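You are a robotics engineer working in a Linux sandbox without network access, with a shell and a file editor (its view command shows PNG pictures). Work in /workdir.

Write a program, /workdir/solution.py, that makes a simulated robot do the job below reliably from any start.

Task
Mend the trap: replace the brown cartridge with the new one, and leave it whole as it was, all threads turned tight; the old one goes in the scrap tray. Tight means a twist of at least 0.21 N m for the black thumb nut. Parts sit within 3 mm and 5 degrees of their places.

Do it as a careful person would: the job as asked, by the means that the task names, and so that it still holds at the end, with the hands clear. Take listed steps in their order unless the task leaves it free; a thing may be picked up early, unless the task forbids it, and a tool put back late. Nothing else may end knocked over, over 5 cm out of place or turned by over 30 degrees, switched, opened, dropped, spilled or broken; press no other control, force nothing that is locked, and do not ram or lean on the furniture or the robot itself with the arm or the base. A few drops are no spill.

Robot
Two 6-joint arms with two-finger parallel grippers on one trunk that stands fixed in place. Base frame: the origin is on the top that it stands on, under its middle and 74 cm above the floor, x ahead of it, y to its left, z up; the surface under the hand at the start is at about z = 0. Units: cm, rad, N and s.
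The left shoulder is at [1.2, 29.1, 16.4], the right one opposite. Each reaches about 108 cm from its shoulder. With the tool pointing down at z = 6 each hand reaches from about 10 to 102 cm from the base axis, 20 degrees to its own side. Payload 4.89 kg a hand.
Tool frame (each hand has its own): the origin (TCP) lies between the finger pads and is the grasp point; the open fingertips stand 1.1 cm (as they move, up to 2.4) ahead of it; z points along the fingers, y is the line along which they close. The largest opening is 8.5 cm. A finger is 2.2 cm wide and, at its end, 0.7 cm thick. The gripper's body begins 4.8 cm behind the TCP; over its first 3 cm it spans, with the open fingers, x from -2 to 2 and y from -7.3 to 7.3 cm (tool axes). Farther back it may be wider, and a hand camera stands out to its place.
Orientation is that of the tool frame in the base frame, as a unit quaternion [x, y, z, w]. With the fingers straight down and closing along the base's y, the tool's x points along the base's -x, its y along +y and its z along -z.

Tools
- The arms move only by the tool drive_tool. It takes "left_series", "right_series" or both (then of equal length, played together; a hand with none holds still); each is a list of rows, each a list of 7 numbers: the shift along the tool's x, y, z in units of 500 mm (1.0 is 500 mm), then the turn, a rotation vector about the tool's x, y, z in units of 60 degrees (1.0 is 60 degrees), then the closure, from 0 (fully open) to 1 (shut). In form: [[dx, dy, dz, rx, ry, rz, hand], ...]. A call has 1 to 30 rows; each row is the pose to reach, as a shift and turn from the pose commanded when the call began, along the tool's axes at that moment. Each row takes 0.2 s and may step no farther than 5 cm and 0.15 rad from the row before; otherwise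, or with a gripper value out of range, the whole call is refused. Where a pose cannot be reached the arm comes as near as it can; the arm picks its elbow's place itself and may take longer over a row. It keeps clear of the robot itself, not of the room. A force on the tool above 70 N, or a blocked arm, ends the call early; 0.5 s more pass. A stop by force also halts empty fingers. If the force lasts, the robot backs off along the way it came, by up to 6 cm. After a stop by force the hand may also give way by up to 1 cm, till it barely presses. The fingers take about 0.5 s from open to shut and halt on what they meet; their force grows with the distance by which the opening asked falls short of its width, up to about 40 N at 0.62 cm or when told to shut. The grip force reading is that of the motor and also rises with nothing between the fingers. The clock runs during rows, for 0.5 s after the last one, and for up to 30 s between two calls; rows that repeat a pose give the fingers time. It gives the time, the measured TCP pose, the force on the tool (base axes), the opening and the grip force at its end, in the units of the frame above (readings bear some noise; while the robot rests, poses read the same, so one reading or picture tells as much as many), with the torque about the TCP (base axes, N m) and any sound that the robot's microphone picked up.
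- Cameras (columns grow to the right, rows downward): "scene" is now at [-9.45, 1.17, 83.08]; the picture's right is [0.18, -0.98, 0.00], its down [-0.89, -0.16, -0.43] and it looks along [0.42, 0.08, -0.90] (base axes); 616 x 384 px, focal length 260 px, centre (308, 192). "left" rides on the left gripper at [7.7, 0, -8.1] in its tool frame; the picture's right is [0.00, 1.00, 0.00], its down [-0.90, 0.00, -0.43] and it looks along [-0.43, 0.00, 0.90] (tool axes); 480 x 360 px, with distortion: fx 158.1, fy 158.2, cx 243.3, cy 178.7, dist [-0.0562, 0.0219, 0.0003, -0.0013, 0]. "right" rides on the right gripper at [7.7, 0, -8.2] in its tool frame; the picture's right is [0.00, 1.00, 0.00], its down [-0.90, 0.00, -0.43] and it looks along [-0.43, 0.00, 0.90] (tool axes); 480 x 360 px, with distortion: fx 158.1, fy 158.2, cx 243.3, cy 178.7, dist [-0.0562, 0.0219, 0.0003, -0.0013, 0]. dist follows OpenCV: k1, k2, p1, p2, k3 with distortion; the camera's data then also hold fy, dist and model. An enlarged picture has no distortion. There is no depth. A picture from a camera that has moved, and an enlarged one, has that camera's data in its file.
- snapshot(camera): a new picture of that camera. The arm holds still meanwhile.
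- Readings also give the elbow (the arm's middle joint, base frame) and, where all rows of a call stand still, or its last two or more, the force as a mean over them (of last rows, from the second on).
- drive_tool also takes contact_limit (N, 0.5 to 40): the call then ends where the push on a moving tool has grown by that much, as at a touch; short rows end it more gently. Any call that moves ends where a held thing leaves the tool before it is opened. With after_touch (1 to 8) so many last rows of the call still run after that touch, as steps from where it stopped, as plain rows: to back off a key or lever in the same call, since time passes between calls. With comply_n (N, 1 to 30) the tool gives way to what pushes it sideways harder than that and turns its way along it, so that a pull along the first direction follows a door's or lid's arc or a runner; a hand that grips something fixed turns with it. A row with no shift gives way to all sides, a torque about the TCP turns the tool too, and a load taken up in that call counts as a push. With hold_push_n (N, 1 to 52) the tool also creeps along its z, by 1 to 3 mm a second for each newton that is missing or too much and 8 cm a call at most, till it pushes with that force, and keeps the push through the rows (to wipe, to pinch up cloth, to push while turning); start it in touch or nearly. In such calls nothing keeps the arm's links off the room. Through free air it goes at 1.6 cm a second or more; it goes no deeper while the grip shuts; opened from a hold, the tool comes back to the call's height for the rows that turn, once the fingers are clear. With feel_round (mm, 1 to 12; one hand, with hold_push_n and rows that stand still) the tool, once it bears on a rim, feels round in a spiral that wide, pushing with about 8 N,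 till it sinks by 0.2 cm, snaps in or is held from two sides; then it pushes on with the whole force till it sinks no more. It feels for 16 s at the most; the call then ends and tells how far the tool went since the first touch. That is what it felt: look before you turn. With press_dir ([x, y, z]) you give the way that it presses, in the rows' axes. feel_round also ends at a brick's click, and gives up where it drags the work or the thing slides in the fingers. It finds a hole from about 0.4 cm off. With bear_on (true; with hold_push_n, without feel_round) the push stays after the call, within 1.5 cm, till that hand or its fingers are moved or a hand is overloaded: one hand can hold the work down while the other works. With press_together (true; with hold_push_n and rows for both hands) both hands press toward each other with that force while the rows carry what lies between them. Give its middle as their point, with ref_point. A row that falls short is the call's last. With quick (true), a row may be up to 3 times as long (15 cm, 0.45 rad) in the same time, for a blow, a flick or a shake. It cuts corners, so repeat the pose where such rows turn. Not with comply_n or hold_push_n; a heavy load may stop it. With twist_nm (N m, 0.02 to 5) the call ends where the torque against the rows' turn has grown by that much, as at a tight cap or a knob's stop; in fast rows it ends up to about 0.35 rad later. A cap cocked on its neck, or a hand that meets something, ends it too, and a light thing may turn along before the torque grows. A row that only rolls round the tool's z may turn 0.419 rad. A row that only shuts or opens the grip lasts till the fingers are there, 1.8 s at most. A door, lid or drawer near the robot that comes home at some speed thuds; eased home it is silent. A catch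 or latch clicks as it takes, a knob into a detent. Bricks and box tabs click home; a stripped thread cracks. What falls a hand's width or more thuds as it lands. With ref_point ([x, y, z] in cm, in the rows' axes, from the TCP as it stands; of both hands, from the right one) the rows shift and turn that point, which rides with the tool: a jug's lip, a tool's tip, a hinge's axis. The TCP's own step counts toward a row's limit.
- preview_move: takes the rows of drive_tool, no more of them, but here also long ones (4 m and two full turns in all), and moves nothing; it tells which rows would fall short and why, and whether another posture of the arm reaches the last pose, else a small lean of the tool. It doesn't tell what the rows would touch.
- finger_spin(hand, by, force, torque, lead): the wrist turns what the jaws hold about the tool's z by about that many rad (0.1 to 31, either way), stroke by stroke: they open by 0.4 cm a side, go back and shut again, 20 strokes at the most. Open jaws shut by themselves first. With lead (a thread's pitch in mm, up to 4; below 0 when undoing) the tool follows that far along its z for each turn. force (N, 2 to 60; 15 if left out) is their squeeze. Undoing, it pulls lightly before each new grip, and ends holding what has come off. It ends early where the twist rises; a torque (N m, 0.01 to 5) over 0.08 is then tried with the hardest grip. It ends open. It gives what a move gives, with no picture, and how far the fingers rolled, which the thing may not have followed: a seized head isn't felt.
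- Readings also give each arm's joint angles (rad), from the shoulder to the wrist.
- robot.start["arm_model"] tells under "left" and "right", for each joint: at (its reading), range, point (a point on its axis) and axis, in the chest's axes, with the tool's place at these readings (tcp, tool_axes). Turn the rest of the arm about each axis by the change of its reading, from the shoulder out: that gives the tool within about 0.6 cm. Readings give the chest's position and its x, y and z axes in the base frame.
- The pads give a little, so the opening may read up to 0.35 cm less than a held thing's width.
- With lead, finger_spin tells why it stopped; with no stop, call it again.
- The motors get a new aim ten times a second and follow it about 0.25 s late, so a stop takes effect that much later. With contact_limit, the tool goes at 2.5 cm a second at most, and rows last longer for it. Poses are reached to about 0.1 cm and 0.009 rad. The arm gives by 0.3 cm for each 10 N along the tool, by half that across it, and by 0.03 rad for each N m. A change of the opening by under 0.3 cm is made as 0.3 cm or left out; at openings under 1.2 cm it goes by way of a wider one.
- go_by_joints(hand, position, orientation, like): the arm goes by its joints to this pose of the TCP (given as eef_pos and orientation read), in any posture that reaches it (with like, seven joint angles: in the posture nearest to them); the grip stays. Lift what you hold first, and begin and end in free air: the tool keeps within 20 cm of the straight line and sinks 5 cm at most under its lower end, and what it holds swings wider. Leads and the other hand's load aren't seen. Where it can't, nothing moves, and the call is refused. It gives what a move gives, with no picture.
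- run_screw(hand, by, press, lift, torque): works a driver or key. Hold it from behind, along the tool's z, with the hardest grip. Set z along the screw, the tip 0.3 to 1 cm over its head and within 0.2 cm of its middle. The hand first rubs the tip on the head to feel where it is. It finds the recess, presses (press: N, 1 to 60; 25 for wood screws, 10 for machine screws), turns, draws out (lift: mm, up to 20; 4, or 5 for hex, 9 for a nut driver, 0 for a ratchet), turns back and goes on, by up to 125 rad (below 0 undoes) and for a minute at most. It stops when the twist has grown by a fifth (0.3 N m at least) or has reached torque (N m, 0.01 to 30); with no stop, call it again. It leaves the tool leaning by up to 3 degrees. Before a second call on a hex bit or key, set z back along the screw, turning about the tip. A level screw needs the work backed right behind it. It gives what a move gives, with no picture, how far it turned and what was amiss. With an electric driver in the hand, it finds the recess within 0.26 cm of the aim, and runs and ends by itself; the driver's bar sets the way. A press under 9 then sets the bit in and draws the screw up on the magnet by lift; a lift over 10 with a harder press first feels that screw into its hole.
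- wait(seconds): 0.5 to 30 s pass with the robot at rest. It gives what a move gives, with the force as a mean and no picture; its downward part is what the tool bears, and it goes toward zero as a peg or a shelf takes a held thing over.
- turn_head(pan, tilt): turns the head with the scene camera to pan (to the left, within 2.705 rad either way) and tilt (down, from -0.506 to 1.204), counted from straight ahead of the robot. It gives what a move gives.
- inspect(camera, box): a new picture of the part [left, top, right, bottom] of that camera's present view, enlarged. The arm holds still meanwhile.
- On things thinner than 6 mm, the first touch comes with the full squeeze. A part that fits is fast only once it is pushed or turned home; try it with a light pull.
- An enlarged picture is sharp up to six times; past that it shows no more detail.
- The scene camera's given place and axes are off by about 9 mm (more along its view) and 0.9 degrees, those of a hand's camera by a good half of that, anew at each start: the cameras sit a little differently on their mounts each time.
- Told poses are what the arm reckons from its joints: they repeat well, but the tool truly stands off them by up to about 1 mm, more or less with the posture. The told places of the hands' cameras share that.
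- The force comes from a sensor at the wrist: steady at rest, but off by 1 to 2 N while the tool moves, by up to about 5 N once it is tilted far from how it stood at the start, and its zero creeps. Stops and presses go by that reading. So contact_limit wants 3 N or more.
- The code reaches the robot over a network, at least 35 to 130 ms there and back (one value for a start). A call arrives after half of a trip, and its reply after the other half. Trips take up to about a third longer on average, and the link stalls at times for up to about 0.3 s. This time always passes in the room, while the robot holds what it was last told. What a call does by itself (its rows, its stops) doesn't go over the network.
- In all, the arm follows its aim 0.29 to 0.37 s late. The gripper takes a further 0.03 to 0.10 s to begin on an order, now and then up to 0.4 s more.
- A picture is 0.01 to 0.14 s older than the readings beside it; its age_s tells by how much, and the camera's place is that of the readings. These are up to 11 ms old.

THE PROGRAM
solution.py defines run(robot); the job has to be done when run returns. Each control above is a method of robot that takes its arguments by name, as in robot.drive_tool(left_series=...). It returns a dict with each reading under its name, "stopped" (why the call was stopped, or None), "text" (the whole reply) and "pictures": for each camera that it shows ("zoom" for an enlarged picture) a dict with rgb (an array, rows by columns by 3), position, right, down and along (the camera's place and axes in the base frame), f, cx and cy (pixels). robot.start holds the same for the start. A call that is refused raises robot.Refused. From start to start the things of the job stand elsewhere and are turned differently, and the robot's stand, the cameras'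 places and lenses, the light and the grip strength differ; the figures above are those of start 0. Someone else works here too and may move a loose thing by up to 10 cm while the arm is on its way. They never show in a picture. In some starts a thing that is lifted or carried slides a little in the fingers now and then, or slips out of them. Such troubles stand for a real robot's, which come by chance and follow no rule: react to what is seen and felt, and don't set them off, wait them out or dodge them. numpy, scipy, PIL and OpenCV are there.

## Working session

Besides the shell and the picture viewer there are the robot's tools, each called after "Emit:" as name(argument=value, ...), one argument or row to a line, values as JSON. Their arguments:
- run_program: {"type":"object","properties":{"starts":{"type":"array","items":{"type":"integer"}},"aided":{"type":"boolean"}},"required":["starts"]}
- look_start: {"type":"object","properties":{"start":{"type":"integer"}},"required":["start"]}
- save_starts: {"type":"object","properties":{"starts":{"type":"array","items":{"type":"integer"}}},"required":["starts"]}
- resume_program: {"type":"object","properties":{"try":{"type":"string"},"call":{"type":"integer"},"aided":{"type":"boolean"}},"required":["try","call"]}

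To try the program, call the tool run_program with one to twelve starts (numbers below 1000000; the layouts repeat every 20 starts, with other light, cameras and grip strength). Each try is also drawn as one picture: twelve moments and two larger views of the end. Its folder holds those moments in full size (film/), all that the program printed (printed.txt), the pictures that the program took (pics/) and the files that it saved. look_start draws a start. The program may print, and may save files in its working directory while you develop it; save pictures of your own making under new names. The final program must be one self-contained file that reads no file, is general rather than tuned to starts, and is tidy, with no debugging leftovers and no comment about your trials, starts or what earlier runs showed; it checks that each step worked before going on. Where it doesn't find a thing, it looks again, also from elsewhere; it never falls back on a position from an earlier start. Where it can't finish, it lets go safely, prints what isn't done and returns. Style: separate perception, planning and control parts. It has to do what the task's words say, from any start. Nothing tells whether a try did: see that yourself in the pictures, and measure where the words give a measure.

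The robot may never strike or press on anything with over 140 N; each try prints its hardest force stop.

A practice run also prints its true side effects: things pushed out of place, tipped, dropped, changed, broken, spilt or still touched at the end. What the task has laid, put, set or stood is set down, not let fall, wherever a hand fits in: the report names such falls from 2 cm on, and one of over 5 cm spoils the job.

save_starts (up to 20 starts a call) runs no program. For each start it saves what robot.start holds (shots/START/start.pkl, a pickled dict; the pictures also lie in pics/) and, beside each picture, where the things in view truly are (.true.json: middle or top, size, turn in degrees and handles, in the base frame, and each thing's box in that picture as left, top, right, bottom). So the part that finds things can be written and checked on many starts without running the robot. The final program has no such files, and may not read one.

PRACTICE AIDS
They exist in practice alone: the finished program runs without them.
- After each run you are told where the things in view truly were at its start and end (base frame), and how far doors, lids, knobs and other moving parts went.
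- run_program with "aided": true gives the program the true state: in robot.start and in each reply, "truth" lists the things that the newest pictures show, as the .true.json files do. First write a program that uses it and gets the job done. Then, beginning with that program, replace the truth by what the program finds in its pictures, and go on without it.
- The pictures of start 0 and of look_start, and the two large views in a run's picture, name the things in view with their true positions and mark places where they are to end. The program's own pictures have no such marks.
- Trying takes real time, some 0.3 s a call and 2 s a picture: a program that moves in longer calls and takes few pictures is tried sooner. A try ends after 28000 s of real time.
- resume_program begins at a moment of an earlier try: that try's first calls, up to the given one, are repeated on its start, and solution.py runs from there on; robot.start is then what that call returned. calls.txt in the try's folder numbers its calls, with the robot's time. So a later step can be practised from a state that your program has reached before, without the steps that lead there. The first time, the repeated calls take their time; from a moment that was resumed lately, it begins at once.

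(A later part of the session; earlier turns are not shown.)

Emit:
run_program(
  starts=[1,2,4,5,7,8,9,11,12,13,17,19],
  aided=true,
)

```text
start 1: the program ran to its end; ended at 39 s after 31 calls; force stops 0; side effects: tr new is still touched; picture: runs/010_start1/film.png
truly, at the start (base frame, cm): new cartridge middle [40.0, -12.2, 2.8], turned 8.0 degrees; clear trap hood middle [28.5, -5.0, 6.8], turned -90.0 degrees; red clamp bar middle [28.5, -5.0, 10.9], turned -90.0 degrees; black thumb nut middle [28.5, -0.6, 12.4], turned -90.0 degrees; black thumb nut middle [28.5, -9.4, 12.4], turned -90.0 degrees; brown cartridge middle [28.5, -5.0, 6.1], turned -90.0 degrees; scrap tray top [30.5, 19.0, 0.4], turned -90.0 degrees; leaflet middle [61.7, -10.8, 13.3], turned -91.0 degrees; cream stem knob middle [43.5, -36.0, 2.8], turned 90.0 degrees; cream stem knob middle [43.5, -30.0, 2.8], turned 90.0 degrees; leaflet middle [61.9, -62.0, 13.3], turned -90.0 degrees; cream stem knob middle [36.9, -36.0, 2.8], turned -90.0 degrees; cream stem knob middle [36.9, -30.0, 2.8], turned -90.0 degrees; fittings board middle [33.5, -33.0, 1.5], turned -90.0 degrees; scrap tray middle [30.5, 19.0, 2.0], turned -90.0 degrees; centring ring middle [32.9, -36.0, 1.8], turned -90.0 degrees
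truly, at the end (base frame, cm): new cartridge middle [40.0, -12.3, 4.7], turned 7.0 degrees; clear trap hood middle [28.5, -5.0, 6.8], turned -90.0 degrees; red clamp bar middle [28.5, -5.0, 10.9], turned -90.0 degrees; black thumb nut middle [28.5, -0.6, 12.4], turned -90.0 degrees; black thumb nut middle [28.5, -9.4, 12.4], turned -90.0 degrees; brown cartridge middle [28.5, -5.0, 6.1], turned -90.0 degrees; scrap tray top [30.5, 19.0, 0.4], turned -90.0 degrees; cream stem knob middle [36.9, -30.0, 2.8], turned -90.0 degrees; cream stem knob middle [43.5, -30.0, 2.8], turned 90.0 degrees; centring ring middle [32.9, -30.0, 1.8], turned -90.0 degrees; leaflet middle [61.7, -10.8, 13.3], turned -91.0 degrees; hose nipple middle [28.3, -30.0, 2.6], turned -90.0 degrees; fittings board middle [33.5, -33.0, 1.5], turned -90.0 degrees; cream stem knob middle [36.9, -36.0, 2.8], turned -90.0 degrees; cream stem knob middle [43.5, -36.0, 2.8], turned 90.0 degrees; knurled union nut middle [23.5, -29.7, 1.9], turned -90.0 degrees
   TRUTH [('new cartr', [40.0, -12.2, 2.8], 8.0, 0)]
   TRUTH [('new cartr', [40.0, -12.2, 2.8], 8.0, 0)]
   TRUTH [('new cartr', [40.0, -12.2, 2.8], 8.0, 0)]
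grip         t=29.7 pos=[ 39.96 -12.25   5.01] e=[-0.04 -0.05  0.01] yaw=2.58 rv=[0.001 0.002 0.   ] w=3.95 g=44.1 F=[-0.49 -0.3   1.03] T=[ 0.02 -0.04  0.01]
carry        t=30.9 pos=[ 39.92 -12.27   7.96] e=[-0.08 -0.07 -0.04] yaw=2.58 rv=[0.001 0.002 0.   ] w=3.95 g=43.8 F=[-0.3 -0.7  0. ] T=[ 0.1  -0.03 -0.01]
   TRUTH [('new cartr', [40.0, -12.3, 5.7], 7.0, 0)]
carry        t=32.6 pos=[ 39.95 -12.25  20.02] e=[-0.05 -0.05  0.02] yaw=2.58 rv=[0.001 0.004 0.   ] w=3.95 g=43.5 F=[-0.8 -0.6 -0.5] T=[ 0.09 -0.09 -0.02]
   TRUTH [('new cartr', [40.0, -12.3, 17.7], 7.0, 0)]
carry        t=34.9 pos=[22.45  2.93 19.95] e=[-0.05 -0.07 -0.05] yaw=2.58 rv=[0.003 0.003 0.   ] w=3.95 g=44.0 F=[-0.2 -1.   0.1] T=[ 0.16 -0.01 -0.01]
carry        t=37.1 pos=[ 39.93 -12.22  19.98] e=[-0.07 -0.02 -0.02] yaw=2.58 rv=[-0.001  0.002  0.   ] w=3.95 g=43.4 F=[-0.4 -0.4  0.4] T=[ 0.05 -0.05  0.  ]
   TRUTH [('new cartr', [40.0, -12.3, 17.7], 7.0, 0)]
carry        t=39.0 pos=[ 39.95 -12.23   6.99] e=[-0.05 -0.03 -0.01] yaw=2.58 rv=[0.001 0.002 0.   ] w=3.95 g=43.8 F=[-0.3 -0.6  0.6] T=[ 0.08 -0.03  0.  ]

start 2: the program ran to its end; ended at 37 s after 31 calls; force stops 0; side effects: tr new is still touched; picture: runs/010_start2/film.png
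truly, at the start (base frame, cm): new cartridge middle [41.7, -5.6, 2.8], turned -87.0 degrees; clear trap hood middle [28.5, -5.0, 6.8], turned -90.0 degrees; red clamp bar middle [28.5, -5.0, 10.9], turned -90.0 degrees; black thumb nut middle [28.5, -0.6, 12.4], turned -90.0 degrees; black thumb nut middle [28.5, -9.4, 12.4], turned -90.0 degrees; brown cartridge middle [28.5, -5.0, 6.1], turned -90.0 degrees; scrap tray top [30.5, 19.0, 0.4], turned -90.0 degrees; leaflet middle [60.1, -7.2, 13.3], turned -93.0 degrees; cream stem knob middle [43.5, -30.0, 2.8], turned 90.0 degrees; cream stem knob middle [43.5, -36.0, 2.8], turned 90.0 degrees; cream stem knob middle [36.9, -30.0, 2.8], turned -90.0 degrees; cream stem knob middle [36.9, -36.0, 2.8], turned -90.0 degrees; fittings board middle [33.5, -33.0, 1.5], turned -90.0 degrees; scrap tray middle [30.5, 19.0, 2.0], turned -90.0 degrees; centring ring middle [32.9, -30.0, 1.8], turned -90.0 degrees; centring ring middle [32.9, -36.0, 1.8], turned -90.0 degrees
truly, at the end (base frame, cm): new cartridge middle [41.7, -5.6, 4.0], turned -81.0 degrees; clear trap hood middle [28.5, -5.0, 6.8], turned -90.0 degrees; red clamp bar middle [28.5, -5.0, 10.9], turned -90.0 degrees; black thumb nut middle [28.5, -0.6, 12.4], turned -90.0 degrees; black thumb nut middle [28.5, -9.4, 12.4], turned -90.0 degrees; brown cartridge middle [28.5, -5.0, 6.1], turned -90.0 degrees; scrap tray top [30.5, 19.0, 0.4], turned -90.0 degrees; leaflet middle [60.1, -7.2, 13.3], turned -93.0 degrees; cream stem knob middle [43.5, -30.0, 2.8], turned 90.0 degrees; cream stem knob middle [36.9, -30.0, 2.8], turned -90.0 degrees; centring ring middle [32.9, -30.0, 1.8], turned -90.0 degrees; scrap tray middle [30.5, 19.0, 2.0],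 turned -90.0 degrees; hose nipple middle [28.3, -30.0, 2.6], turned -90.0 degrees; fittings board middle [33.5, -33.0, 1.5], turned -90.0 degrees; knurled union nut middle [23.5, -29.7, 1.9], turned -90.0 degrees; cream stem knob middle [43.5, -36.0, 2.8], turned 90.0 degrees
   TRUTH [('new cartr', [41.7, -5.6, 2.8], -87.0, 0)]
   TRUTH [('new cartr', [41.7, -5.6, 2.8], -87.0, 0)]
   TRUTH [('new cartr', [41.7, -5.6, 2.8], -87.0, 0)]
grip         t=28.0 pos=[41.72 -5.63  4.99] e=[ 0.02 -0.03 -0.01] yaw=3.10 rv=[ 0.004 -0.002  0.001] w=3.96 g=42.1 F=[0.29 0.13 0.66] T=[-0.03  0.07  0.  ]
carry        t=29.1 pos=[41.67 -5.65  7.95] e=[-0.03 -0.05 -0.05] yaw=3.10 rv=[ 0.002 -0.002  0.001] w=3.96 g=42.9 F=[ 0.4  0.  -0.4] T=[ 0.02  0.05 -0.01]
   TRUTH [('new cartr', [41.7, -5.7, 5.7], -87.0, 0)]
carry        t=30.7 pos=[41.69 -5.66 19.96] e=[-0.01 -0.06 -0.04] yaw=3.10 rv=[ 0.004 -0.002  0.001] w=3.96 g=42.8 F=[ 0.6  0.1 -1.1] T=[-0.03  0.09 -0.02]
   TRUTH [('new cartr', [41.7, -5.7, 17.7], -87.0, 0)]
carry        t=32.9 pos=[22.51  2.91 19.91] e=[ 0.01 -0.09 -0.09] yaw=3.10 rv=[ 0.002  0.002 -0.001] w=3.92 g=40.9 F=[ 1.  -0.3 -0.8] T=[0.02 0.12 0.02]
carry        t=35.1 pos=[41.71 -5.68 20.01] e=[ 0.01 -0.08  0.01] yaw=3.10 rv=[ 0.002 -0.002  0.001] w=3.92 g=41.5 F=[ 0.5 -0.2  0. ] T=[0.01 0.08 0.01]
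   TRUTH [('new cartr', [41.7, -5.7, 17.5], -82.0, 0)]
carry        t=36.9 pos=[41.65 -5.61  6.97] e=[-0.05 -0.01 -0.03] yaw=3.10 rv=[ 0.004 -0.002  0.001] w=3.92 g=41.9 F=[ 0.4 -0.1 -0.1] T=[-0.01  0.07  0.01]

start 4: the program ran to its end; ended at 35 s after 31 calls; force stops 0; side effects: tr new is still touched; picture: runs/010_start4/film.png
truly, at the start (base frame, cm): new cartridge middle [39.4, -5.3, 2.8], turned 163.0 degrees; clear trap hood middle [28.5, -5.0, 6.8], turned -90.0 degrees; red clamp bar middle [28.5, -5.0, 10.9], turned -90.0 degrees; black thumb nut middle [28.5, -0.6, 12.4], turned -90.0 degrees; black thumb nut middle [28.5, -9.4, 12.4], turned -90.0 degrees; brown cartridge middle [28.5, -5.0, 6.1], turned -90.0 degrees; scrap tray top [30.5, 19.0, 0.4], turned -90.0 degrees; leaflet middle [59.4, -13.8, 13.3], turned -93.0 degrees; cream stem knob middle [43.5, -30.0, 2.8], turned 90.0 degrees; scrap tray middle [30.5, 19.0, 2.0], turned -90.0 degrees; cream stem knob middle [36.9, -30.0, 2.8], turned -90.0 degrees; cream stem knob middle [43.5, -36.0, 2.8], turned 90.0 degrees; cream stem knob middle [36.9, -36.0, 2.8], turned -90.0 degrees; fittings board middle [33.5, -33.0, 1.5], turned -90.0 degrees; centring ring middle [32.9, -30.0, 1.8], turned -90.0 degrees
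truly, at the end (base frame, cm): new cartridge middle [39.5, -5.3, 4.8], turned 163.0 degrees; clear trap hood middle [28.5, -5.0, 6.8], turned -90.0 degrees; red clamp bar middle [28.5, -5.0, 10.9], turned -90.0 degrees; black thumb nut middle [28.5, -0.6, 12.4], turned -90.0 degrees; black thumb nut middle [28.5, -9.4, 12.4], turned -90.0 degrees; brown cartridge middle [28.5, -5.0, 6.1], turned -90.0 degrees; scrap tray top [30.5, 19.0, 0.4], turned -90.0 degrees; leaflet middle [59.4, -13.8, 13.3], turned -93.0 degrees; cream stem knob middle [36.9, -30.0, 2.8], turned -90.0 degrees; cream stem knob middle [43.5, -30.0, 2.8], turned 90.0 degrees; centring ring middle [32.9, -30.0, 1.8], turned -90.0 degrees; scrap tray middle [30.5, 19.0, 2.0], turned -90.0 degrees; hose nipple middle [28.3, -30.0, 2.6], turned -90.0 degrees; fittings board middle [33.5, -33.0, 1.5], turned -90.0 degrees; knurled union nut middle [23.5, -29.7, 1.9], turned -90.0 degrees; cream stem knob middle [36.9, -36.0, 2.8], turned -90.0 degrees
   TRUTH [('new cartr', [39.4, -5.3, 2.8], 163.0, 0)]
   TRUTH [('new cartr', [39.4, -5.3, 2.8], 163.0, 0)]
   TRUTH [('new cartr', [39.4, -5.3, 2.8], 163.0, 0)]
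grip         t=27.0 pos=[39.38 -5.31  5.01] e=[-0.02 -0.01  0.01] yaw=3.11 rv=[-0.002  0.002  0.004] w=3.96 g=38.8 F=[-0.28  0.04  0.63] T=[-0.01 -0.04  0.02]
carry        t=28.1 pos=[39.36 -5.32  8.03] e=[-0.04 -0.02  0.03] yaw=3.11 rv=[-0.002  0.002  0.004] w=3.96 g=38.5 F=[ 0.2  0.2 -0.2] T=[-0.02  0.02  0.  ]
   TRUTH [('new cartr', [39.4, -5.3, 5.7], 163.0, 0)]
carry        t=29.7 pos=[39.39 -5.33 20.01] e=[-0.01 -0.03  0.01] yaw=3.11 rv=[-0.002  0.002  0.004] w=3.96 g=38.7 F=[-0.3  0.1 -0.6] T=[-0.02 -0.04 -0.01]
   TRUTH [('new cartr', [39.5, -5.3, 17.8], 163.0, 0)]
carry        t=31.6 pos=[22.48  2.97 20.04] e=[-0.02 -0.03  0.04] yaw=3.11 rv=[-0.002  0.002  0.004] w=3.96 g=38.6 F=[ 0.   0.2 -0.7] T=[-0.03 -0.02  0.02]
carry        t=33.5 pos=[39.41 -5.32 19.99] e=[ 0.01 -0.02 -0.01] yaw=3.11 rv=[-0.002  0.     0.004] w=3.96 g=38.1 F=[-0.7  0.6 -0.9] T=[-0.09 -0.1   0.01]
   TRUTH [('new cartr', [39.4, -5.3, 17.7], 163.0, 0)]
carry        t=35.3 pos=[39.41 -5.29  7.03] e=[0.01 0.01 0.03] yaw=3.11 rv=[-0.002  0.     0.004] w=3.96 g=38.4 F=[-0.1  0.4 -0.2] T=[-0.05 -0.02  0.01]

start 5: the program ran to its end; ended at 39 s after 31 calls; force stops 0; side effects: tr new is still touched; picture: runs/010_start5/film.png
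truly, at the start (base frame, cm): new cartridge middle [6.6, -11.2, 2.8], turned 131.0 degrees; clear trap hood middle [28.5, -5.0, 6.8], turned -90.0 degrees; red clamp bar middle [28.5, -5.0, 10.9], turned -90.0 degrees; black thumb nut middle [28.5, -0.6, 12.4], turned -90.0 degrees; black thumb nut middle [28.5, -9.4, 12.4], turned -90.0 degrees; brown cartridge middle [28.5, -5.0, 6.1], turned -90.0 degrees; scrap tray top [30.5, 19.0, 0.4], turned -90.0 degrees; leaflet middle [61.1, 6.5, 13.3], turned -92.0 degrees; cream stem knob middle [43.5, -30.0, 2.8], turned 90.0 degrees; cream stem knob middle [43.5, -36.0, 2.8], turned 90.0 degrees; cream stem knob middle [36.9, -30.0, 2.8], turned -90.0 degrees; cream stem knob middle [36.9, -36.0, 2.8], turned -90.0 degrees; fittings board middle [33.5, -33.0, 1.5], turned -90.0 degrees; centring ring middle [32.9, -30.0, 1.8], turned -90.0 degrees; scrap tray middle [30.5, 19.0, 2.0], turned -90.0 degrees; centring ring middle [32.9, -36.0, 1.8], turned -90.0 degrees
truly, at the end (base frame, cm): new cartridge middle [6.6, -11.3, 4.3], turned 124.0 degrees; clear trap hood middle [28.5, -5.0, 6.8], turned -90.0 degrees; red clamp bar middle [28.5, -5.0, 10.9], turned -90.0 degrees; black thumb nut middle [28.5, -0.6, 12.4], turned -90.0 degrees; black thumb nut middle [28.5, -9.4, 12.4], turned -90.0 degrees; brown cartridge middle [28.5, -5.0, 6.1], turned -90.0 degrees; scrap tray top [30.5, 19.0, 0.4], turned -90.0 degrees; knurled union nut middle [23.5, -29.7, 1.9], turned -90.0 degrees; hose nipple middle [28.3, -30.0, 2.6], turned -90.0 degrees; centring ring middle [32.9, -30.0, 1.8], turned -90.0 degrees; cream stem knob middle [36.9, -30.0, 2.8], turned -90.0 degrees; centring ring middle [32.9, -36.0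, 1.8], turned -90.0 degrees; fittings board middle [33.5, -33.0, 1.5], turned -90.0 degrees; scrap tray middle [30.5, 19.0, 2.0], turned -90.0 degrees; cream stem knob middle [36.9, -36.0, 2.8], turned -90.0 degrees; cream stem knob middle [43.5, -30.0, 2.8], turned 90.0 degrees
   TRUTH [('new cartr', [6.6, -11.2, 2.8], 131.0, 0)]
   TRUTH [('new cartr', [6.6, -11.2, 2.8], 131.0, 0)]
   TRUTH [('new cartr', [6.6, -11.2, 2.8], 131.0, 0)]
grip         t=29.8 pos=[  6.59 -11.19   5.03] e=[-0.01  0.01  0.03] yaw=1.57 rv=[0.001 0.001 0.   ] w=3.96 g=44.3 F=[0.06 0.07 0.53] T=[-0.04  0.01  0.01]
carry        t=30.9 pos=[  6.57 -11.23   7.98] e=[-0.03 -0.03 -0.02] yaw=1.57 rv=[0.    0.003 0.   ] w=3.96 g=45.0 F=[ 0.   0.  -0.9] T=[-0.02  0.    0.  ]
   TRUTH [('new cartr', [6.6, -11.3, 5.7], 131.0, 0)]
carry        t=32.6 pos=[  6.57 -11.16  19.96] e=[-0.03  0.04 -0.04] yaw=1.57 rv=[0.    0.003 0.   ] w=3.96 g=44.6 F=[ 0.2 -0.1 -0.7] T=[ 0.02  0.03 -0.01]
   TRUTH [('new cartr', [6.6, -11.2, 17.7], 131.0, 0)]
carry        t=34.8 pos=[22.54  3.03 19.94] e=[ 0.04  0.03 -0.06] yaw=1.57 rv=[0.001 0.001 0.   ] w=3.96 g=44.1 F=[-0.4 -0.2 -0.6] T=[ 0.03 -0.07  0.  ]
carry        t=37.0 pos=[  6.58 -11.13  20.01] e=[-0.02  0.07  0.01] yaw=1.57 rv=[0.    0.003 0.   ] w=3.92 g=43.5 F=[ 0.6  0.3 -0.4] T=[-0.03  0.09  0.01]
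   TRUTH [('new cartr', [6.6, -11.2, 17.3], 124.0, 0)]
carry        t=38.8 pos=[  6.56 -11.23   7.01] e=[-0.04 -0.03  0.01] yaw=1.57 rv=[0.001 0.001 0.   ] w=3.92 g=42.9 F=[ 0.4  0.4 -0.5] T=[-0.06  0.07  0.02]

start 7: the program ran to its end; ended at 37 s after 31 calls; force stops 0; side effects: tr new is still touched; picture: runs/010_start7/film.png
truly, at the start (base frame, cm): new cartridge middle [23.5, 12.3, 2.8], turned -87.0 degrees; clear trap hood middle [23.5, 0.0, 6.8], turned -90.0 degrees; red clamp bar middle [23.5, 0.0, 10.9], turned -90.0 degrees; black thumb nut middle [23.5, 4.4, 12.4], turned -90.0 degrees; black thumb nut middle [23.5, -4.4, 12.4], turned -90.0 degrees; brown cartridge middle [23.5, 0.0, 6.1], turned -90.0 degrees; scrap tray top [25.5, 24.0, 0.4], turned -90.0 degrees; cream stem knob middle [38.5, -25.0, 2.8], turned 90.0 degrees; leaflet middle [51.6, 8.7, 13.3], turned -75.0 degrees; cream stem knob middle [38.5, -31.0, 2.8], turned 90.0 degrees; cream stem knob middle [31.9, -25.0, 2.8], turned -90.0 degrees; cream stem knob middle [31.9, -31.0, 2.8], turned -90.0 degrees; fittings board middle [28.5, -28.0, 1.5], turned -90.0 degrees
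truly, at the end (base frame, cm): new cartridge middle [23.5, 12.3, 4.8], turned -86.0 degrees; clear trap hood middle [23.5, 0.0, 6.8], turned -90.0 degrees; red clamp bar middle [23.5, 0.0, 10.9], turned -90.0 degrees; black thumb nut middle [23.5, -4.4, 12.4], turned -90.0 degrees; brown cartridge middle [23.5, 0.0, 6.1], turned -90.0 degrees; scrap tray top [25.5, 24.0, 0.4], turned -90.0 degrees; scrap tray middle [25.5, 24.0, 2.0], turned -90.0 degrees; leaflet middle [51.6, 8.7, 13.3], turned -75.0 degrees; hose nipple middle [23.3, -25.0, 2.6], turned -90.0 degrees; knurled union nut middle [18.5, -24.7, 1.9], turned -90.0 degrees; centring ring middle [27.9, -25.0, 1.8], turned -90.0 degrees; cream stem knob middle [31.9, -25.0, 2.8], turned -90.0 degrees; cream stem knob middle [38.5, -25.0, 2.8], turned 90.0 degrees; fittings board middle [28.5, -28.0, 1.5], turned -90.0 degrees; blanking plug middle [23.3, -31.0, 2.6], turned -90.0 degrees; centring ring middle [27.9, -31.0, 1.8], turned -90.0 degrees
   TRUTH [('new cartr', [23.5, 12.3, 2.8], -87.0, 0)]
   TRUTH [('new cartr', [23.5, 12.3, 2.8], -87.0, 0)]
   TRUTH [('new cartr', [23.5, 12.3, 2.8], -87.0, 0)]
grip         t=29.2 pos=[23.56 12.3   5.02] e=[0.06 0.   0.02] yaw=-1.57 rv=[ 0.  0. -0.] w=4.0 g=39.1 F=[-0.1   0.1   0.37] T=[ 0.04 -0.04 -0.01]
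carry        t=30.3 pos=[23.5  12.34  7.98] e=[ 0.    0.04 -0.02] yaw=-1.57 rv=[ 0.  0. -0.] w=4.0 g=39.4 F=[ 0.1  0.5 -1. ] T=[-0.07  0.01  0.  ]
   TRUTH [('new cartr', [23.5, 12.3, 5.7], -86.0, 0)]
carry        t=31.9 pos=[23.52 12.32 20.04] e=[0.02 0.02 0.04] yaw=-1.57 rv=[ 0.  0. -0.] w=4.0 g=39.6 F=[-0.1  0.1 -1. ] T=[-0.01 -0.01  0.01]
   TRUTH [('new cartr', [23.5, 12.3, 17.8], -86.0, 0)]
carry        t=33.4 pos=[17.48  7.98 20.03] e=[-0.02 -0.02  0.03] yaw=-1.57 rv=[ 0.  0. -0.] w=4.0 g=39.1 F=[ 0.4  0.5 -0.6] T=[-0.08  0.04  0.  ]
carry        t=34.7 pos=[23.56 12.34 19.98] e=[ 0.06  0.04 -0.02] yaw=-1.57 rv=[ 0.  0. -0.] w=4.0 g=39.7 F=[ 0.   0.3 -0.9] T=[-0.04  0.    0.01]
   TRUTH [('new cartr', [23.5, 12.3, 17.7], -86.0, 0)]
carry        t=36.5 pos=[23.49 12.34  7.03] e=[-0.01  0.04  0.03] yaw=-1.57 rv=[ 0.  0. -0.] w=4.0 g=39.5 F=[ 0.   0.  -0.2] T=[ 0.   -0.01  0.  ]

start 8: the program ran to its end; ended at 39 s after 31 calls; force stops 0; side effects: tr new is still touched; picture: runs/010_start8/film.png
truly, at the start (base frame, cm): new cartridge middle [14.3, -19.8, 2.8], turned 23.0 degrees; clear trap hood middle [28.5, -5.0, 6.8], turned -90.0 degrees; red clamp bar middle [28.5, -5.0, 10.9], turned -90.0 degrees; black thumb nut middle [28.5, -0.6, 12.4], turned -90.0 degrees; black thumb nut middle [28.5, -9.4, 12.4], turned -90.0 degrees; brown cartridge middle [28.5, -5.0, 6.1], turned -90.0 degrees; scrap tray top [30.5, 19.0, 0.4], turned -90.0 degrees; leaflet middle [52.1, 0.4, 13.3], turned -85.0 degrees; cream stem knob middle [43.5, -30.0, 2.8], turned 90.0 degrees; cream stem knob middle [43.5, -36.0, 2.8], turned 90.0 degrees; cream stem knob middle [36.9, -30.0, 2.8], turned -90.0 degrees; cream stem knob middle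 [36.9, -36.0, 2.8], turned -90.0 degrees; fittings board middle [33.5, -33.0, 1.5], turned -90.0 degrees; centring ring middle [32.9, -30.0, 1.8], turned -90.0 degrees; centring ring middle [32.9, -36.0, 1.8], turned -90.0 degrees; scrap tray middle [30.5, 19.0, 2.0], turned -90.0 degrees
truly, at the end (base frame, cm): new cartridge middle [14.3, -19.8, 4.7], turned 32.0 degrees; clear trap hood middle [28.5, -5.0, 6.8], turned -90.0 degrees; red clamp bar middle [28.5, -5.0, 10.9], turned -90.0 degrees; black thumb nut middle [28.5, -0.6, 12.4], turned -90.0 degrees; black thumb nut middle [28.5, -9.4, 12.4], turned -90.0 degrees; brown cartridge middle [28.5, -5.0, 6.1], turned -90.0 degrees; scrap tray top [30.5, 19.0, 0.4], turned -90.0 degrees; knurled union nut middle [23.5, -29.7, 1.9], turned -90.0 degrees; hose nipple middle [28.3, -30.0, 2.6], turned -90.0 degrees; centring ring middle [32.9, -30.0, 1.8], turned -90.0 degrees; centring ring middle [32.9, -36.0, 1.8], turned -90.0 degrees; cream stem knob middle [36.9, -30.0, 2.8], turned -90.0 degrees; fittings board middle [33.5, -33.0, 1.5], turned -90.0 degrees; cream stem knob middle [36.9, -36.0, 2.8], turned -90.0 degrees; cream stem knob middle [43.5, -30.0, 2.8], turned 90.0 degrees; cream stem knob middle [43.5, -36.0, 2.8], turned 90.0 degrees
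   TRUTH [('new cartr', [14.3, -19.8, 2.8], 23.0, 0)]
   TRUTH [('new cartr', [14.3, -19.8, 2.8], 23.0, 0)]
   TRUTH [('new cartr', [14.3, -19.8, 2.8], 23.0, 0)]
grip         t=29.5 pos=[ 14.26 -19.82   5.07] e=[-0.04 -0.02  0.07] yaw=1.57 rv=[ 0.003 -0.     0.003] w=4.0 g=36.9 F=[-0.08 -0.13  0.98] T=[0.   0.03 0.02]
carry        t=30.6 pos=[ 14.25 -19.86   8.03] e=[-0.05 -0.06  0.03] yaw=1.57 rv=[ 0.003 -0.     0.003] w=4.0 g=37.0 F=[-0.2 -0.1 -0.6] T=[ 0.03 -0.02 -0.01]
   TRUTH [('new cartr', [14.2, -19.8, 5.7], 23.0, 0)]
carry        t=32.3 pos=[ 14.28 -19.82  20.  ] e=[-0.02 -0.02  0.  ] yaw=1.57 rv=[ 0.003 -0.     0.003] w=4.0 g=36.1 F=[-1.1 -0.3 -0.5] T=[ 0.03 -0.16 -0.01]
   TRUTH [('new cartr', [14.3, -19.8, 17.7], 23.0, 0)]
carry        t=34.8 pos=[22.5   2.99 20.  ] e=[ 0.   -0.01  0.  ] yaw=1.57 rv=[ 0.003 -0.     0.003] w=4.0 g=36.3 F=[-0.2 -0.7 -0.6] T=[ 0.1  -0.03  0.  ]
carry        t=37.2 pos=[ 14.24 -19.77  19.99] e=[-0.06  0.03 -0.01] yaw=1.57 rv=[ 0.003 -0.     0.003] w=4.0 g=36.6 F=[-0.1  0.6 -0.6] T=[-0.07  0.    0.01]
   TRUTH [('new cartr', [14.3, -19.7, 17.7], 23.0, 0)]
carry        t=39.1 pos=[ 14.25 -19.83   7.05] e=[-0.05 -0.03  0.05] yaw=1.57 rv=[ 0.003 -0.     0.003] w=3.97 g=35.5 F=[ 0.2 -0.3  0.5] T=[0.04 0.03 0.02]

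start 9: the program ran to its end; ended at 37 s after 31 calls; force stops 0; side effects: tr new is still touched; picture: runs/010_start9/film.png
truly, at the start (base frame, cm): new cartridge middle [11.8, -12.2, 2.8], turned -94.0 degrees; clear trap hood middle [23.5, 0.0, 6.8], turned -90.0 degrees; red clamp bar middle [23.5, 0.0, 10.9], turned -90.0 degrees; black thumb nut middle [23.5, 4.4, 12.4], turned -90.0 degrees; black thumb nut middle [23.5, -4.4, 12.4], turned -90.0 degrees; brown cartridge middle [23.5, 0.0, 6.1], turned -90.0 degrees; scrap tray top [25.5, 24.0, 0.4], turned -90.0 degrees; leaflet middle [45.8, 1.9, 13.3], turned -91.0 degrees; cream stem knob middle [38.5, -25.0, 2.8], turned 90.0 degrees; cream stem knob middle [38.5, -31.0, 2.8], turned 90.0 degrees; cream stem knob middle [31.9, -25.0, 2.8], turned -90.0 degrees; cream stem knob middle [31.9, -31.0, 2.8], turned -90.0 degrees; fittings board middle [28.5, -28.0, 1.5], turned -90.0 degrees
truly, at the end (base frame, cm): new cartridge middle [11.8, -12.3, 4.7], turned -99.0 degrees; clear trap hood middle [23.5, 0.0, 6.8], turned -90.0 degrees; red clamp bar middle [23.5, 0.0, 10.9], turned -90.0 degrees; black thumb nut middle [23.5, 4.4, 12.4], turned -90.0 degrees; black thumb nut middle [23.5, -4.4, 12.4], turned -90.0 degrees; brown cartridge middle [23.5, 0.0, 6.1], turned -90.0 degrees; scrap tray top [25.5, 24.0, 0.4], turned -90.0 degrees; knurled union nut middle [18.5, -24.7, 1.9], turned -90.0 degrees; hose nipple middle [23.3, -25.0, 2.6], turned -90.0 degrees; centring ring middle [27.9, -25.0, 1.8], turned -90.0 degrees; blanking plug middle [23.3, -31.0, 2.6], turned -90.0 degrees; cream stem knob middle [31.9, -25.0, 2.8], turned -90.0 degrees; centring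 ring middle [27.9, -31.0, 1.8], turned -90.0 degrees; fittings board middle [28.5, -28.0, 1.5], turned -90.0 degrees; cream stem knob middle [31.9, -31.0, 2.8], turned -90.0 degrees; cream stem knob middle [38.5, -25.0, 2.8], turned 90.0 degrees
   TRUTH [('new cartr', [11.8, -12.2, 2.8], -94.0, 0)]
   TRUTH [('new cartr', [11.8, -12.2, 2.8], -94.0, 0)]
   TRUTH [('new cartr', [11.8, -12.2, 2.8], -94.0, 0)]
grip         t=28.2 pos=[ 11.79 -12.19   5.06] e=[-0.01  0.01  0.06] yaw=1.57 rv=[-0.    -0.     0.003] w=3.98 g=38.9 F=[0.31 0.37 0.75] T=[-0.08  0.05  0.02]
carry        t=29.4 pos=[ 11.77 -12.24   8.03] e=[-0.03 -0.04  0.03] yaw=1.57 rv=[-0.003  0.     0.003] w=3.98 g=39.1 F=[ 0.1  1.1 -0.2] T=[-0.16  0.02 -0.01]
   TRUTH [('new cartr', [11.8, -12.3, 5.7], -94.0, 0)]
carry        t=31.1 pos=[ 11.8  -12.21  20.03] e=[ 0.   -0.01  0.03] yaw=1.57 rv=[-0.003  0.     0.003] w=3.98 g=38.8 F=[ 0.1  0.3 -0.2] T=[-0.05  0.03 -0.01]
   TRUTH [('new cartr', [11.8, -12.2, 17.7], -94.0, 0)]
carry        t=33.3 pos=[17.48  7.99 19.98] e=[-0.02 -0.01 -0.02] yaw=1.57 rv=[-0.    -0.     0.003] w=3.98 g=38.7 F=[ 0.3  0.3 -0.4] T=[-0.04  0.02  0.01]
carry        t=35.4 pos=[ 11.8  -12.16  19.95] e=[ 0.    0.04 -0.05] yaw=1.57 rv=[-0.003  0.     0.003] w=3.98 g=39.0 F=[ 0.6  0.7 -0.3] T=[-0.11  0.1   0.01]
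   TRUTH [('new cartr', [11.8, -12.2, 17.7], -99.0, 0)]
carry        t=37.2 pos=[ 11.77 -12.25   7.01] e=[-0.03 -0.05  0.01] yaw=1.57 rv=[-0.    -0.     0.003] w=3.98 g=38.8 F=[0.7 0.7 0.2] T=[-0.09  0.1   0.01]

start 11: the program ran to its end; ended at 36 s after 31 calls; force stops 0; side effects: tr new is still touched; picture: runs/010_start11/film.png
truly, at the start (base frame, cm): new cartridge middle [15.5, 0.2, 2.8], turned -22.0 degrees; clear trap hood middle [23.5, 5.0, 6.8], turned -90.0 degrees; red clamp bar middle [23.5, 5.0, 10.9], turned -90.0 degrees; black thumb nut middle [23.5, 9.4, 12.4], turned -90.0 degrees; black thumb nut middle [23.5, 0.6, 12.4], turned -90.0 degrees; brown cartridge middle [23.5, 5.0, 6.1], turned -90.0 degrees; scrap tray top [25.5, 29.0, 0.4], turned -90.0 degrees; leaflet middle [51.0, 8.0, 13.3], turned -79.0 degrees; cream stem knob middle [38.5, -20.0, 2.8], turned 90.0 degrees; cream stem knob middle [38.5, -26.0, 2.8], turned 90.0 degrees; cream stem knob middle [31.9, -20.0, 2.8], turned -90.0 degrees; cream stem knob middle [31.9, -26.0, 2.8], turned -90.0 degrees; fittings board middle [28.5, -23.0, 1.5], turned -90.0 degrees
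truly, at the end (base frame, cm): new cartridge middle [15.6, 0.2, 3.2], turned -22.0 degrees; clear trap hood middle [23.5, 5.0, 6.8], turned -90.0 degrees; red clamp bar middle [23.5, 5.0, 10.9], turned -90.0 degrees; black thumb nut middle [23.5, 9.4, 12.4], turned -90.0 degrees; black thumb nut middle [23.5, 0.6, 12.4], turned -90.0 degrees; brown cartridge middle [23.5, 5.0, 6.1], turned -90.0 degrees; scrap tray top [25.5, 29.0, 0.4], turned -90.0 degrees; knurled union nut middle [18.5, -26.3, 1.9], turned -90.0 degrees; blanking plug middle [23.3, -26.0, 2.6], turned -90.0 degrees; fittings board middle [28.5, -23.0, 1.5], turned -90.0 degrees; centring ring middle [27.9, -26.0, 1.8], turned -90.0 degrees; scrap tray middle [25.5, 29.0, 2.0], turned -90.0 degrees; leaflet middle [51.0, 8.0, 13.3], turned -79.0 degrees
   TRUTH [('new cartr', [15.5, 0.2, 2.8], -22.0, 0)]
   TRUTH [('new cartr', [15.5, 0.2, 2.8], -22.0, 0)]
   TRUTH [('new cartr', [15.5, 0.2, 2.8], -22.0, 0)]
grip         t=28.0 pos=[15.53  0.18  6.67] e=[ 0.14 -0.01  0.19] yaw=1.57 rv=[ 0.003  0.    -0.   ] w=4.0 g=40.8 F=[-0.42 -0.85  2.27] T=[-0.05 -0.04 -0.02]
carry        t=29.1 pos=[15.58  0.22  8.09] e=[0.08 0.02 0.09] yaw=1.57 rv=[-0.007  0.001 -0.   ] w=4.0 g=41.0 F=[ 0.2 -0.2 -0.3] T=[ 0.03  0.02 -0.03]
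   TRUTH [('new cartr', [15.5, 0.2, 4.2], -22.0, 1)]
carry        t=30.7 pos=[15.58  0.25 20.12] e=[0.08 0.05 0.12] yaw=1.57 rv=[-0.007  0.001 -0.   ] w=4.0 g=40.8 F=[ 0.4  0.3 -0.5] T=[-0.04  0.06 -0.01]
   TRUTH [('new cartr', [15.6, 0.2, 16.2], -22.0, 1)]
carry        t=32.5 pos=[17.62 13.07 20.02] e=[0.12 0.07 0.02] yaw=1.57 rv=[-0.006  0.003 -0.   ] w=4.0 g=41.2 F=[ 0.1 -0.2 -0.5] T=[ 0.02  0.01 -0.01]
carry        t=34.3 pos=[15.64  0.24 20.12] e=[0.14 0.04 0.12] yaw=1.57 rv=[-0.004  0.004 -0.   ] w=4.0 g=40.9 F=[ 0.4  0.3 -0.2] T=[-0.04  0.05 -0.01]
   TRUTH [('new cartr', [15.6, 0.2, 16.2], -22.0, 1)]
carry        t=36.1 pos=[15.62  0.17  7.1 ] e=[ 0.12 -0.03  0.1 ] yaw=1.57 rv=[-0.001  0.001 -0.   ] w=4.0 g=40.3 F=[0.4 0.  0. ] T=[-0.01  0.05 -0.01]

start 12: the program ran to its end; ended at 36 s after 31 calls; force stops 0; side effects: tr new is still touched; picture: runs/010_start12/film.png
truly, at the start (base frame, cm): new cartridge middle [33.8, 4.1, 2.8], turned -74.0 degrees; clear trap hood middle [23.5, 0.0, 6.8], turned -90.0 degrees; red clamp bar middle [23.5, 0.0, 10.9], turned -90.0 degrees; black thumb nut middle [23.5, 4.4, 12.4], turned -90.0 degrees; black thumb nut middle [23.5, -4.4, 12.4], turned -90.0 degrees; brown cartridge middle [23.5, 0.0, 6.1], turned -90.0 degrees; scrap tray top [25.5, 24.0, 0.4], turned -90.0 degrees; leaflet middle [48.8, 3.1, 13.3], turned -94.0 degrees; cream stem knob middle [38.5, -25.0, 2.8], turned 90.0 degrees; cream stem knob middle [38.5, -31.0, 2.8], turned 90.0 degrees; cream stem knob middle [31.9, -25.0, 2.8], turned -90.0 degrees; cream stem knob middle [31.9, -31.0, 2.8], turned -90.0 degrees; fittings board middle [28.5, -28.0, 1.5], turned -90.0 degrees; centring ring middle [27.9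, -25.0, 1.8], turned -90.0 degrees; scrap tray middle [25.5, 24.0, 2.0], turned -90.0 degrees; centring ring middle [27.9, -31.0, 1.8], turned -90.0 degrees
truly, at the end (base frame, cm): new cartridge middle [33.8, 4.1, 4.7], turned -74.0 degrees; clear trap hood middle [23.5, 0.0, 6.8], turned -90.0 degrees; red clamp bar middle [23.5, 0.0, 10.9], turned -90.0 degrees; black thumb nut middle [23.5, 4.4, 12.4], turned -90.0 degrees; black thumb nut middle [23.5, -4.4, 12.4], turned -90.0 degrees; brown cartridge middle [23.5, 0.0, 6.1], turned -90.0 degrees; scrap tray top [25.5, 24.0, 0.4], turned -90.0 degrees; leaflet middle [48.8, 3.1, 13.3], turned -94.0 degrees; scrap tray middle [25.5, 24.0, 2.0], turned -90.0 degrees; cream stem knob middle [31.9, -25.0, 2.8], turned -90.0 degrees; cream stem knob middle [38.5, -25.0, 2.8], turned 90.0 degrees; centring ring middle [27.9, -25.0, 1.8], turned -90.0 degrees; hose nipple middle [23.3, -25.0, 2.6], turned -90.0 degrees; fittings board middle [28.5, -28.0, 1.5], turned -90.0 degrees; knurled union nut middle [18.5, -24.7, 1.9], turned -90.0 degrees; cream stem knob middle [31.9, -31.0, 2.8], turned -90.0 degrees
   TRUTH [('new cartr', [33.8, 4.1, 2.8], -74.0, 0)]
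   TRUTH [('new cartr', [33.8, 4.1, 2.8], -74.0, 0)]
   TRUTH [('new cartr', [33.8, 4.1, 2.8], -74.0, 0)]
grip         t=27.9 pos=[33.84  4.1   5.03] e=[0.04 0.   0.03] yaw=-2.00 rv=[0.002 0.001 0.002] w=3.97 g=42.9 F=[1.09 0.32 1.2 ] T=[-0.04  0.17  0.  ]
carry        t=29.0 pos=[33.85  4.08  8.  ] e=[ 0.05 -0.02  0.  ] yaw=-2.00 rv=[-0.001  0.002 -0.001] w=3.97 g=43.0 F=[ 1.5 -0.3 -0.2] T=[ 0.03  0.21 -0.02]
   TRUTH [('new cartr', [33.8, 4.1, 5.7], -74.0, 0)]
carry        t=30.5 pos=[33.79  4.05 20.  ] e=[-0.01 -0.05  0.  ] yaw=-2.00 rv=[-0.001  0.002 -0.001] w=3.97 g=43.0 F=[ 1.   0.1 -0.5] T=[-0.01  0.13 -0.02]
   TRUTH [('new cartr', [33.7, 4.1, 17.7], -74.0, 0)]
carry        t=32.5 pos=[17.69  7.88 20.02] e=[ 0.19 -0.12  0.02] yaw=-2.00 rv=[-0.     0.004  0.009] w=3.97 g=42.4 F=[ 1.5  0.4 -0.4] T=[-0.06  0.21 -0.01]
carry        t=34.4 pos=[33.81  4.02 19.97] e=[ 0.01 -0.08 -0.03] yaw=-2.00 rv=[-0.002 -0.004  0.002] w=3.97 g=42.8 F=[ 0.8  0.  -0.5] T=[-0.01  0.11  0.  ]
   TRUTH [('new cartr', [33.8, 4.0, 17.7], -74.0, 0)]
carry        t=36.1 pos=[33.81  4.04  6.99] e=[ 0.01 -0.06 -0.01] yaw=-2.00 rv=[-0.002 -0.004 -0.001] w=3.97 g=42.8 F=[1.3 0.4 0.5] T=[-0.06  0.18  0.  ]

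start 13: the program ran to its end; ended at 37 s after 31 calls; force stops 0; side effects: tr new is still touched; picture: runs/010_start13/film.png
truly, at the start (base frame, cm): new cartridge middle [16.7, -17.6, 2.8], turned -60.0 degrees; clear trap hood middle [28.5, -5.0, 6.8], turned -90.0 degrees; red clamp bar middle [28.5, -5.0, 10.9], turned -90.0 degrees; black thumb nut middle [28.5, -0.6, 12.4], turned -90.0 degrees; black thumb nut middle [28.5, -9.4, 12.4], turned -90.0 degrees; brown cartridge middle [28.5, -5.0, 6.1], turned -90.0 degrees; scrap tray top [30.5, 19.0, 0.4], turned -90.0 degrees; leaflet middle [58.4, -16.0, 13.3], turned -91.0 degrees; cream stem knob middle [43.5, -30.0, 2.8], turned 90.0 degrees; cream stem knob middle [43.5, -36.0, 2.8], turned 90.0 degrees; cream stem knob middle [36.9, -30.0, 2.8], turned -90.0 degrees; cream stem knob middle [36.9, -36.0, 2.8], turned -90.0 degrees; fittings board middle [33.5, -33.0, 1.5], turned -90.0 degrees; centring ring middle [32.9, -30.0, 1.8], turned -90.0 degrees; centring ring middle [32.9, -36.0, 1.8], turned -90.0 degrees; hose nipple middle [28.3, -30.0, 2.6], turned -90.0 degrees
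truly, at the end (base frame, cm): new cartridge middle [16.7, -17.7, 4.8], turned -60.0 degrees; clear trap hood middle [28.5, -5.0, 6.8], turned -90.0 degrees; red clamp bar middle [28.5, -5.0, 10.9], turned -90.0 degrees; black thumb nut middle [28.5, -0.6, 12.4], turned -90.0 degrees; black thumb nut middle [28.5, -9.4, 12.4], turned -90.0 degrees; brown cartridge middle [28.5, -5.0, 6.1], turned -90.0 degrees; scrap tray top [30.5, 19.0, 0.4], turned -90.0 degrees; knurled union nut middle [23.5, -29.7, 1.9], turned -90.0 degrees; hose nipple middle [28.3, -30.0, 2.6], turned -90.0 degrees; knurled union nut middle [23.5, -36.3, 1.9], turned -90.0 degrees; centring ring middle [32.9, -30.0, 1.8], turned -90.0 degrees; blanking plug middle [28.3, -36.0, 2.6], turned -90.0 degrees; cream stem knob middle [36.9, -30.0, 2.8], turned -90.0 degrees; centring ring middle [32.9, -36.0, 1.8], turned -90.0 degrees; fittings board middle [33.5, -33.0, 1.5], turned -90.0 degrees; cream stem knob middle [36.9, -36.0, 2.8], turned -90.0 degrees
   TRUTH [('new cartr', [16.7, -17.6, 2.8], -60.0, 0)]
   TRUTH [('new cartr', [16.7, -17.6, 2.8], -60.0, 0)]
   TRUTH [('new cartr', [16.7, -17.6, 2.8], -60.0, 0)]
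grip         t=28.4 pos=[ 16.66 -17.6    4.98] e=[-0.04  0.   -0.02] yaw=1.57 rv=[-0.001 -0.004  0.003] w=3.98 g=40.0 F=[0.59 0.19 0.29] T=[-0.02  0.09  0.  ]
carry        t=29.5 pos=[ 16.66 -17.6    7.98] e=[-0.04  0.   -0.02] yaw=1.57 rv=[-0.001 -0.004  0.003] w=3.98 g=39.6 F=[ 0.5  0.  -0.4] T=[-0.01  0.07  0.  ]
   TRUTH [('new cartr', [16.7, -17.6, 5.7], -60.0, 0)]
carry        t=31.1 pos=[ 16.69 -17.6   19.97] e=[-0.01  0.   -0.03] yaw=1.57 rv=[-0.001 -0.004  0.003] w=3.98 g=39.9 F=[ 0.2  0.5 -1.2] T=[-0.05  0.02  0.  ]
   TRUTH [('new cartr', [16.7, -17.6, 17.7], -60.0, 0)]
carry        t=33.3 pos=[22.43  3.   19.99] e=[-0.07  0.   -0.01] yaw=1.57 rv=[-0.    -0.003  0.006] w=3.98 g=39.8 F=[ 0.9  0.2 -0.5] T=[-0.01  0.13 -0.01]
carry        t=35.5 pos=[ 16.71 -17.61  19.96] e=[ 0.01 -0.01 -0.04] yaw=1.57 rv=[-0.001 -0.004  0.006] w=3.98 g=39.7 F=[ 0.4  0.2 -0.9] T=[-0.02  0.06  0.  ]
   TRUTH [('new cartr', [16.7, -17.6, 17.7], -60.0, 0)]
carry        t=37.3 pos=[ 16.7  -17.66   7.04] e=[ 0.   -0.06  0.04] yaw=1.57 rv=[-0.    -0.006  0.003] w=3.98 g=39.6 F=[0.6 0.5 0.1] T=[-0.05  0.09  0.01]

start 17: the program ran to its end; ended at 47 s after 38 calls; force stops 0; side effects: tr new is still touched; picture: runs/010_start17/film.png
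truly, at the start (base frame, cm): new cartridge middle [11.5, -5.7, 2.8], turned 124.0 degrees; clear trap hood middle [23.5, 5.0, 6.8], turned -90.0 degrees; red clamp bar middle [23.5, 5.0, 10.9], turned -90.0 degrees; black thumb nut middle [23.5, 9.4, 12.4], turned -90.0 degrees; black thumb nut middle [23.5, 0.6, 12.4], turned -90.0 degrees; brown cartridge middle [23.5, 5.0, 6.1], turned -90.0 degrees; scrap tray top [25.5, 29.0, 0.4], turned -90.0 degrees; leaflet middle [50.9, 14.0, 13.3], turned -75.0 degrees; cream stem knob middle [38.5, -20.0, 2.8], turned 90.0 degrees; cream stem knob middle [31.9, -20.0, 2.8], turned -90.0 degrees; cream stem knob middle [38.5, -26.0, 2.8], turned 90.0 degrees; cream stem knob middle [31.9, -26.0, 2.8], turned -90.0 degrees; centring ring middle [27.9, -20.0, 1.8], turned -90.0 degrees; fittings board middle [28.5, -23.0, 1.5], turned -90.0 degrees
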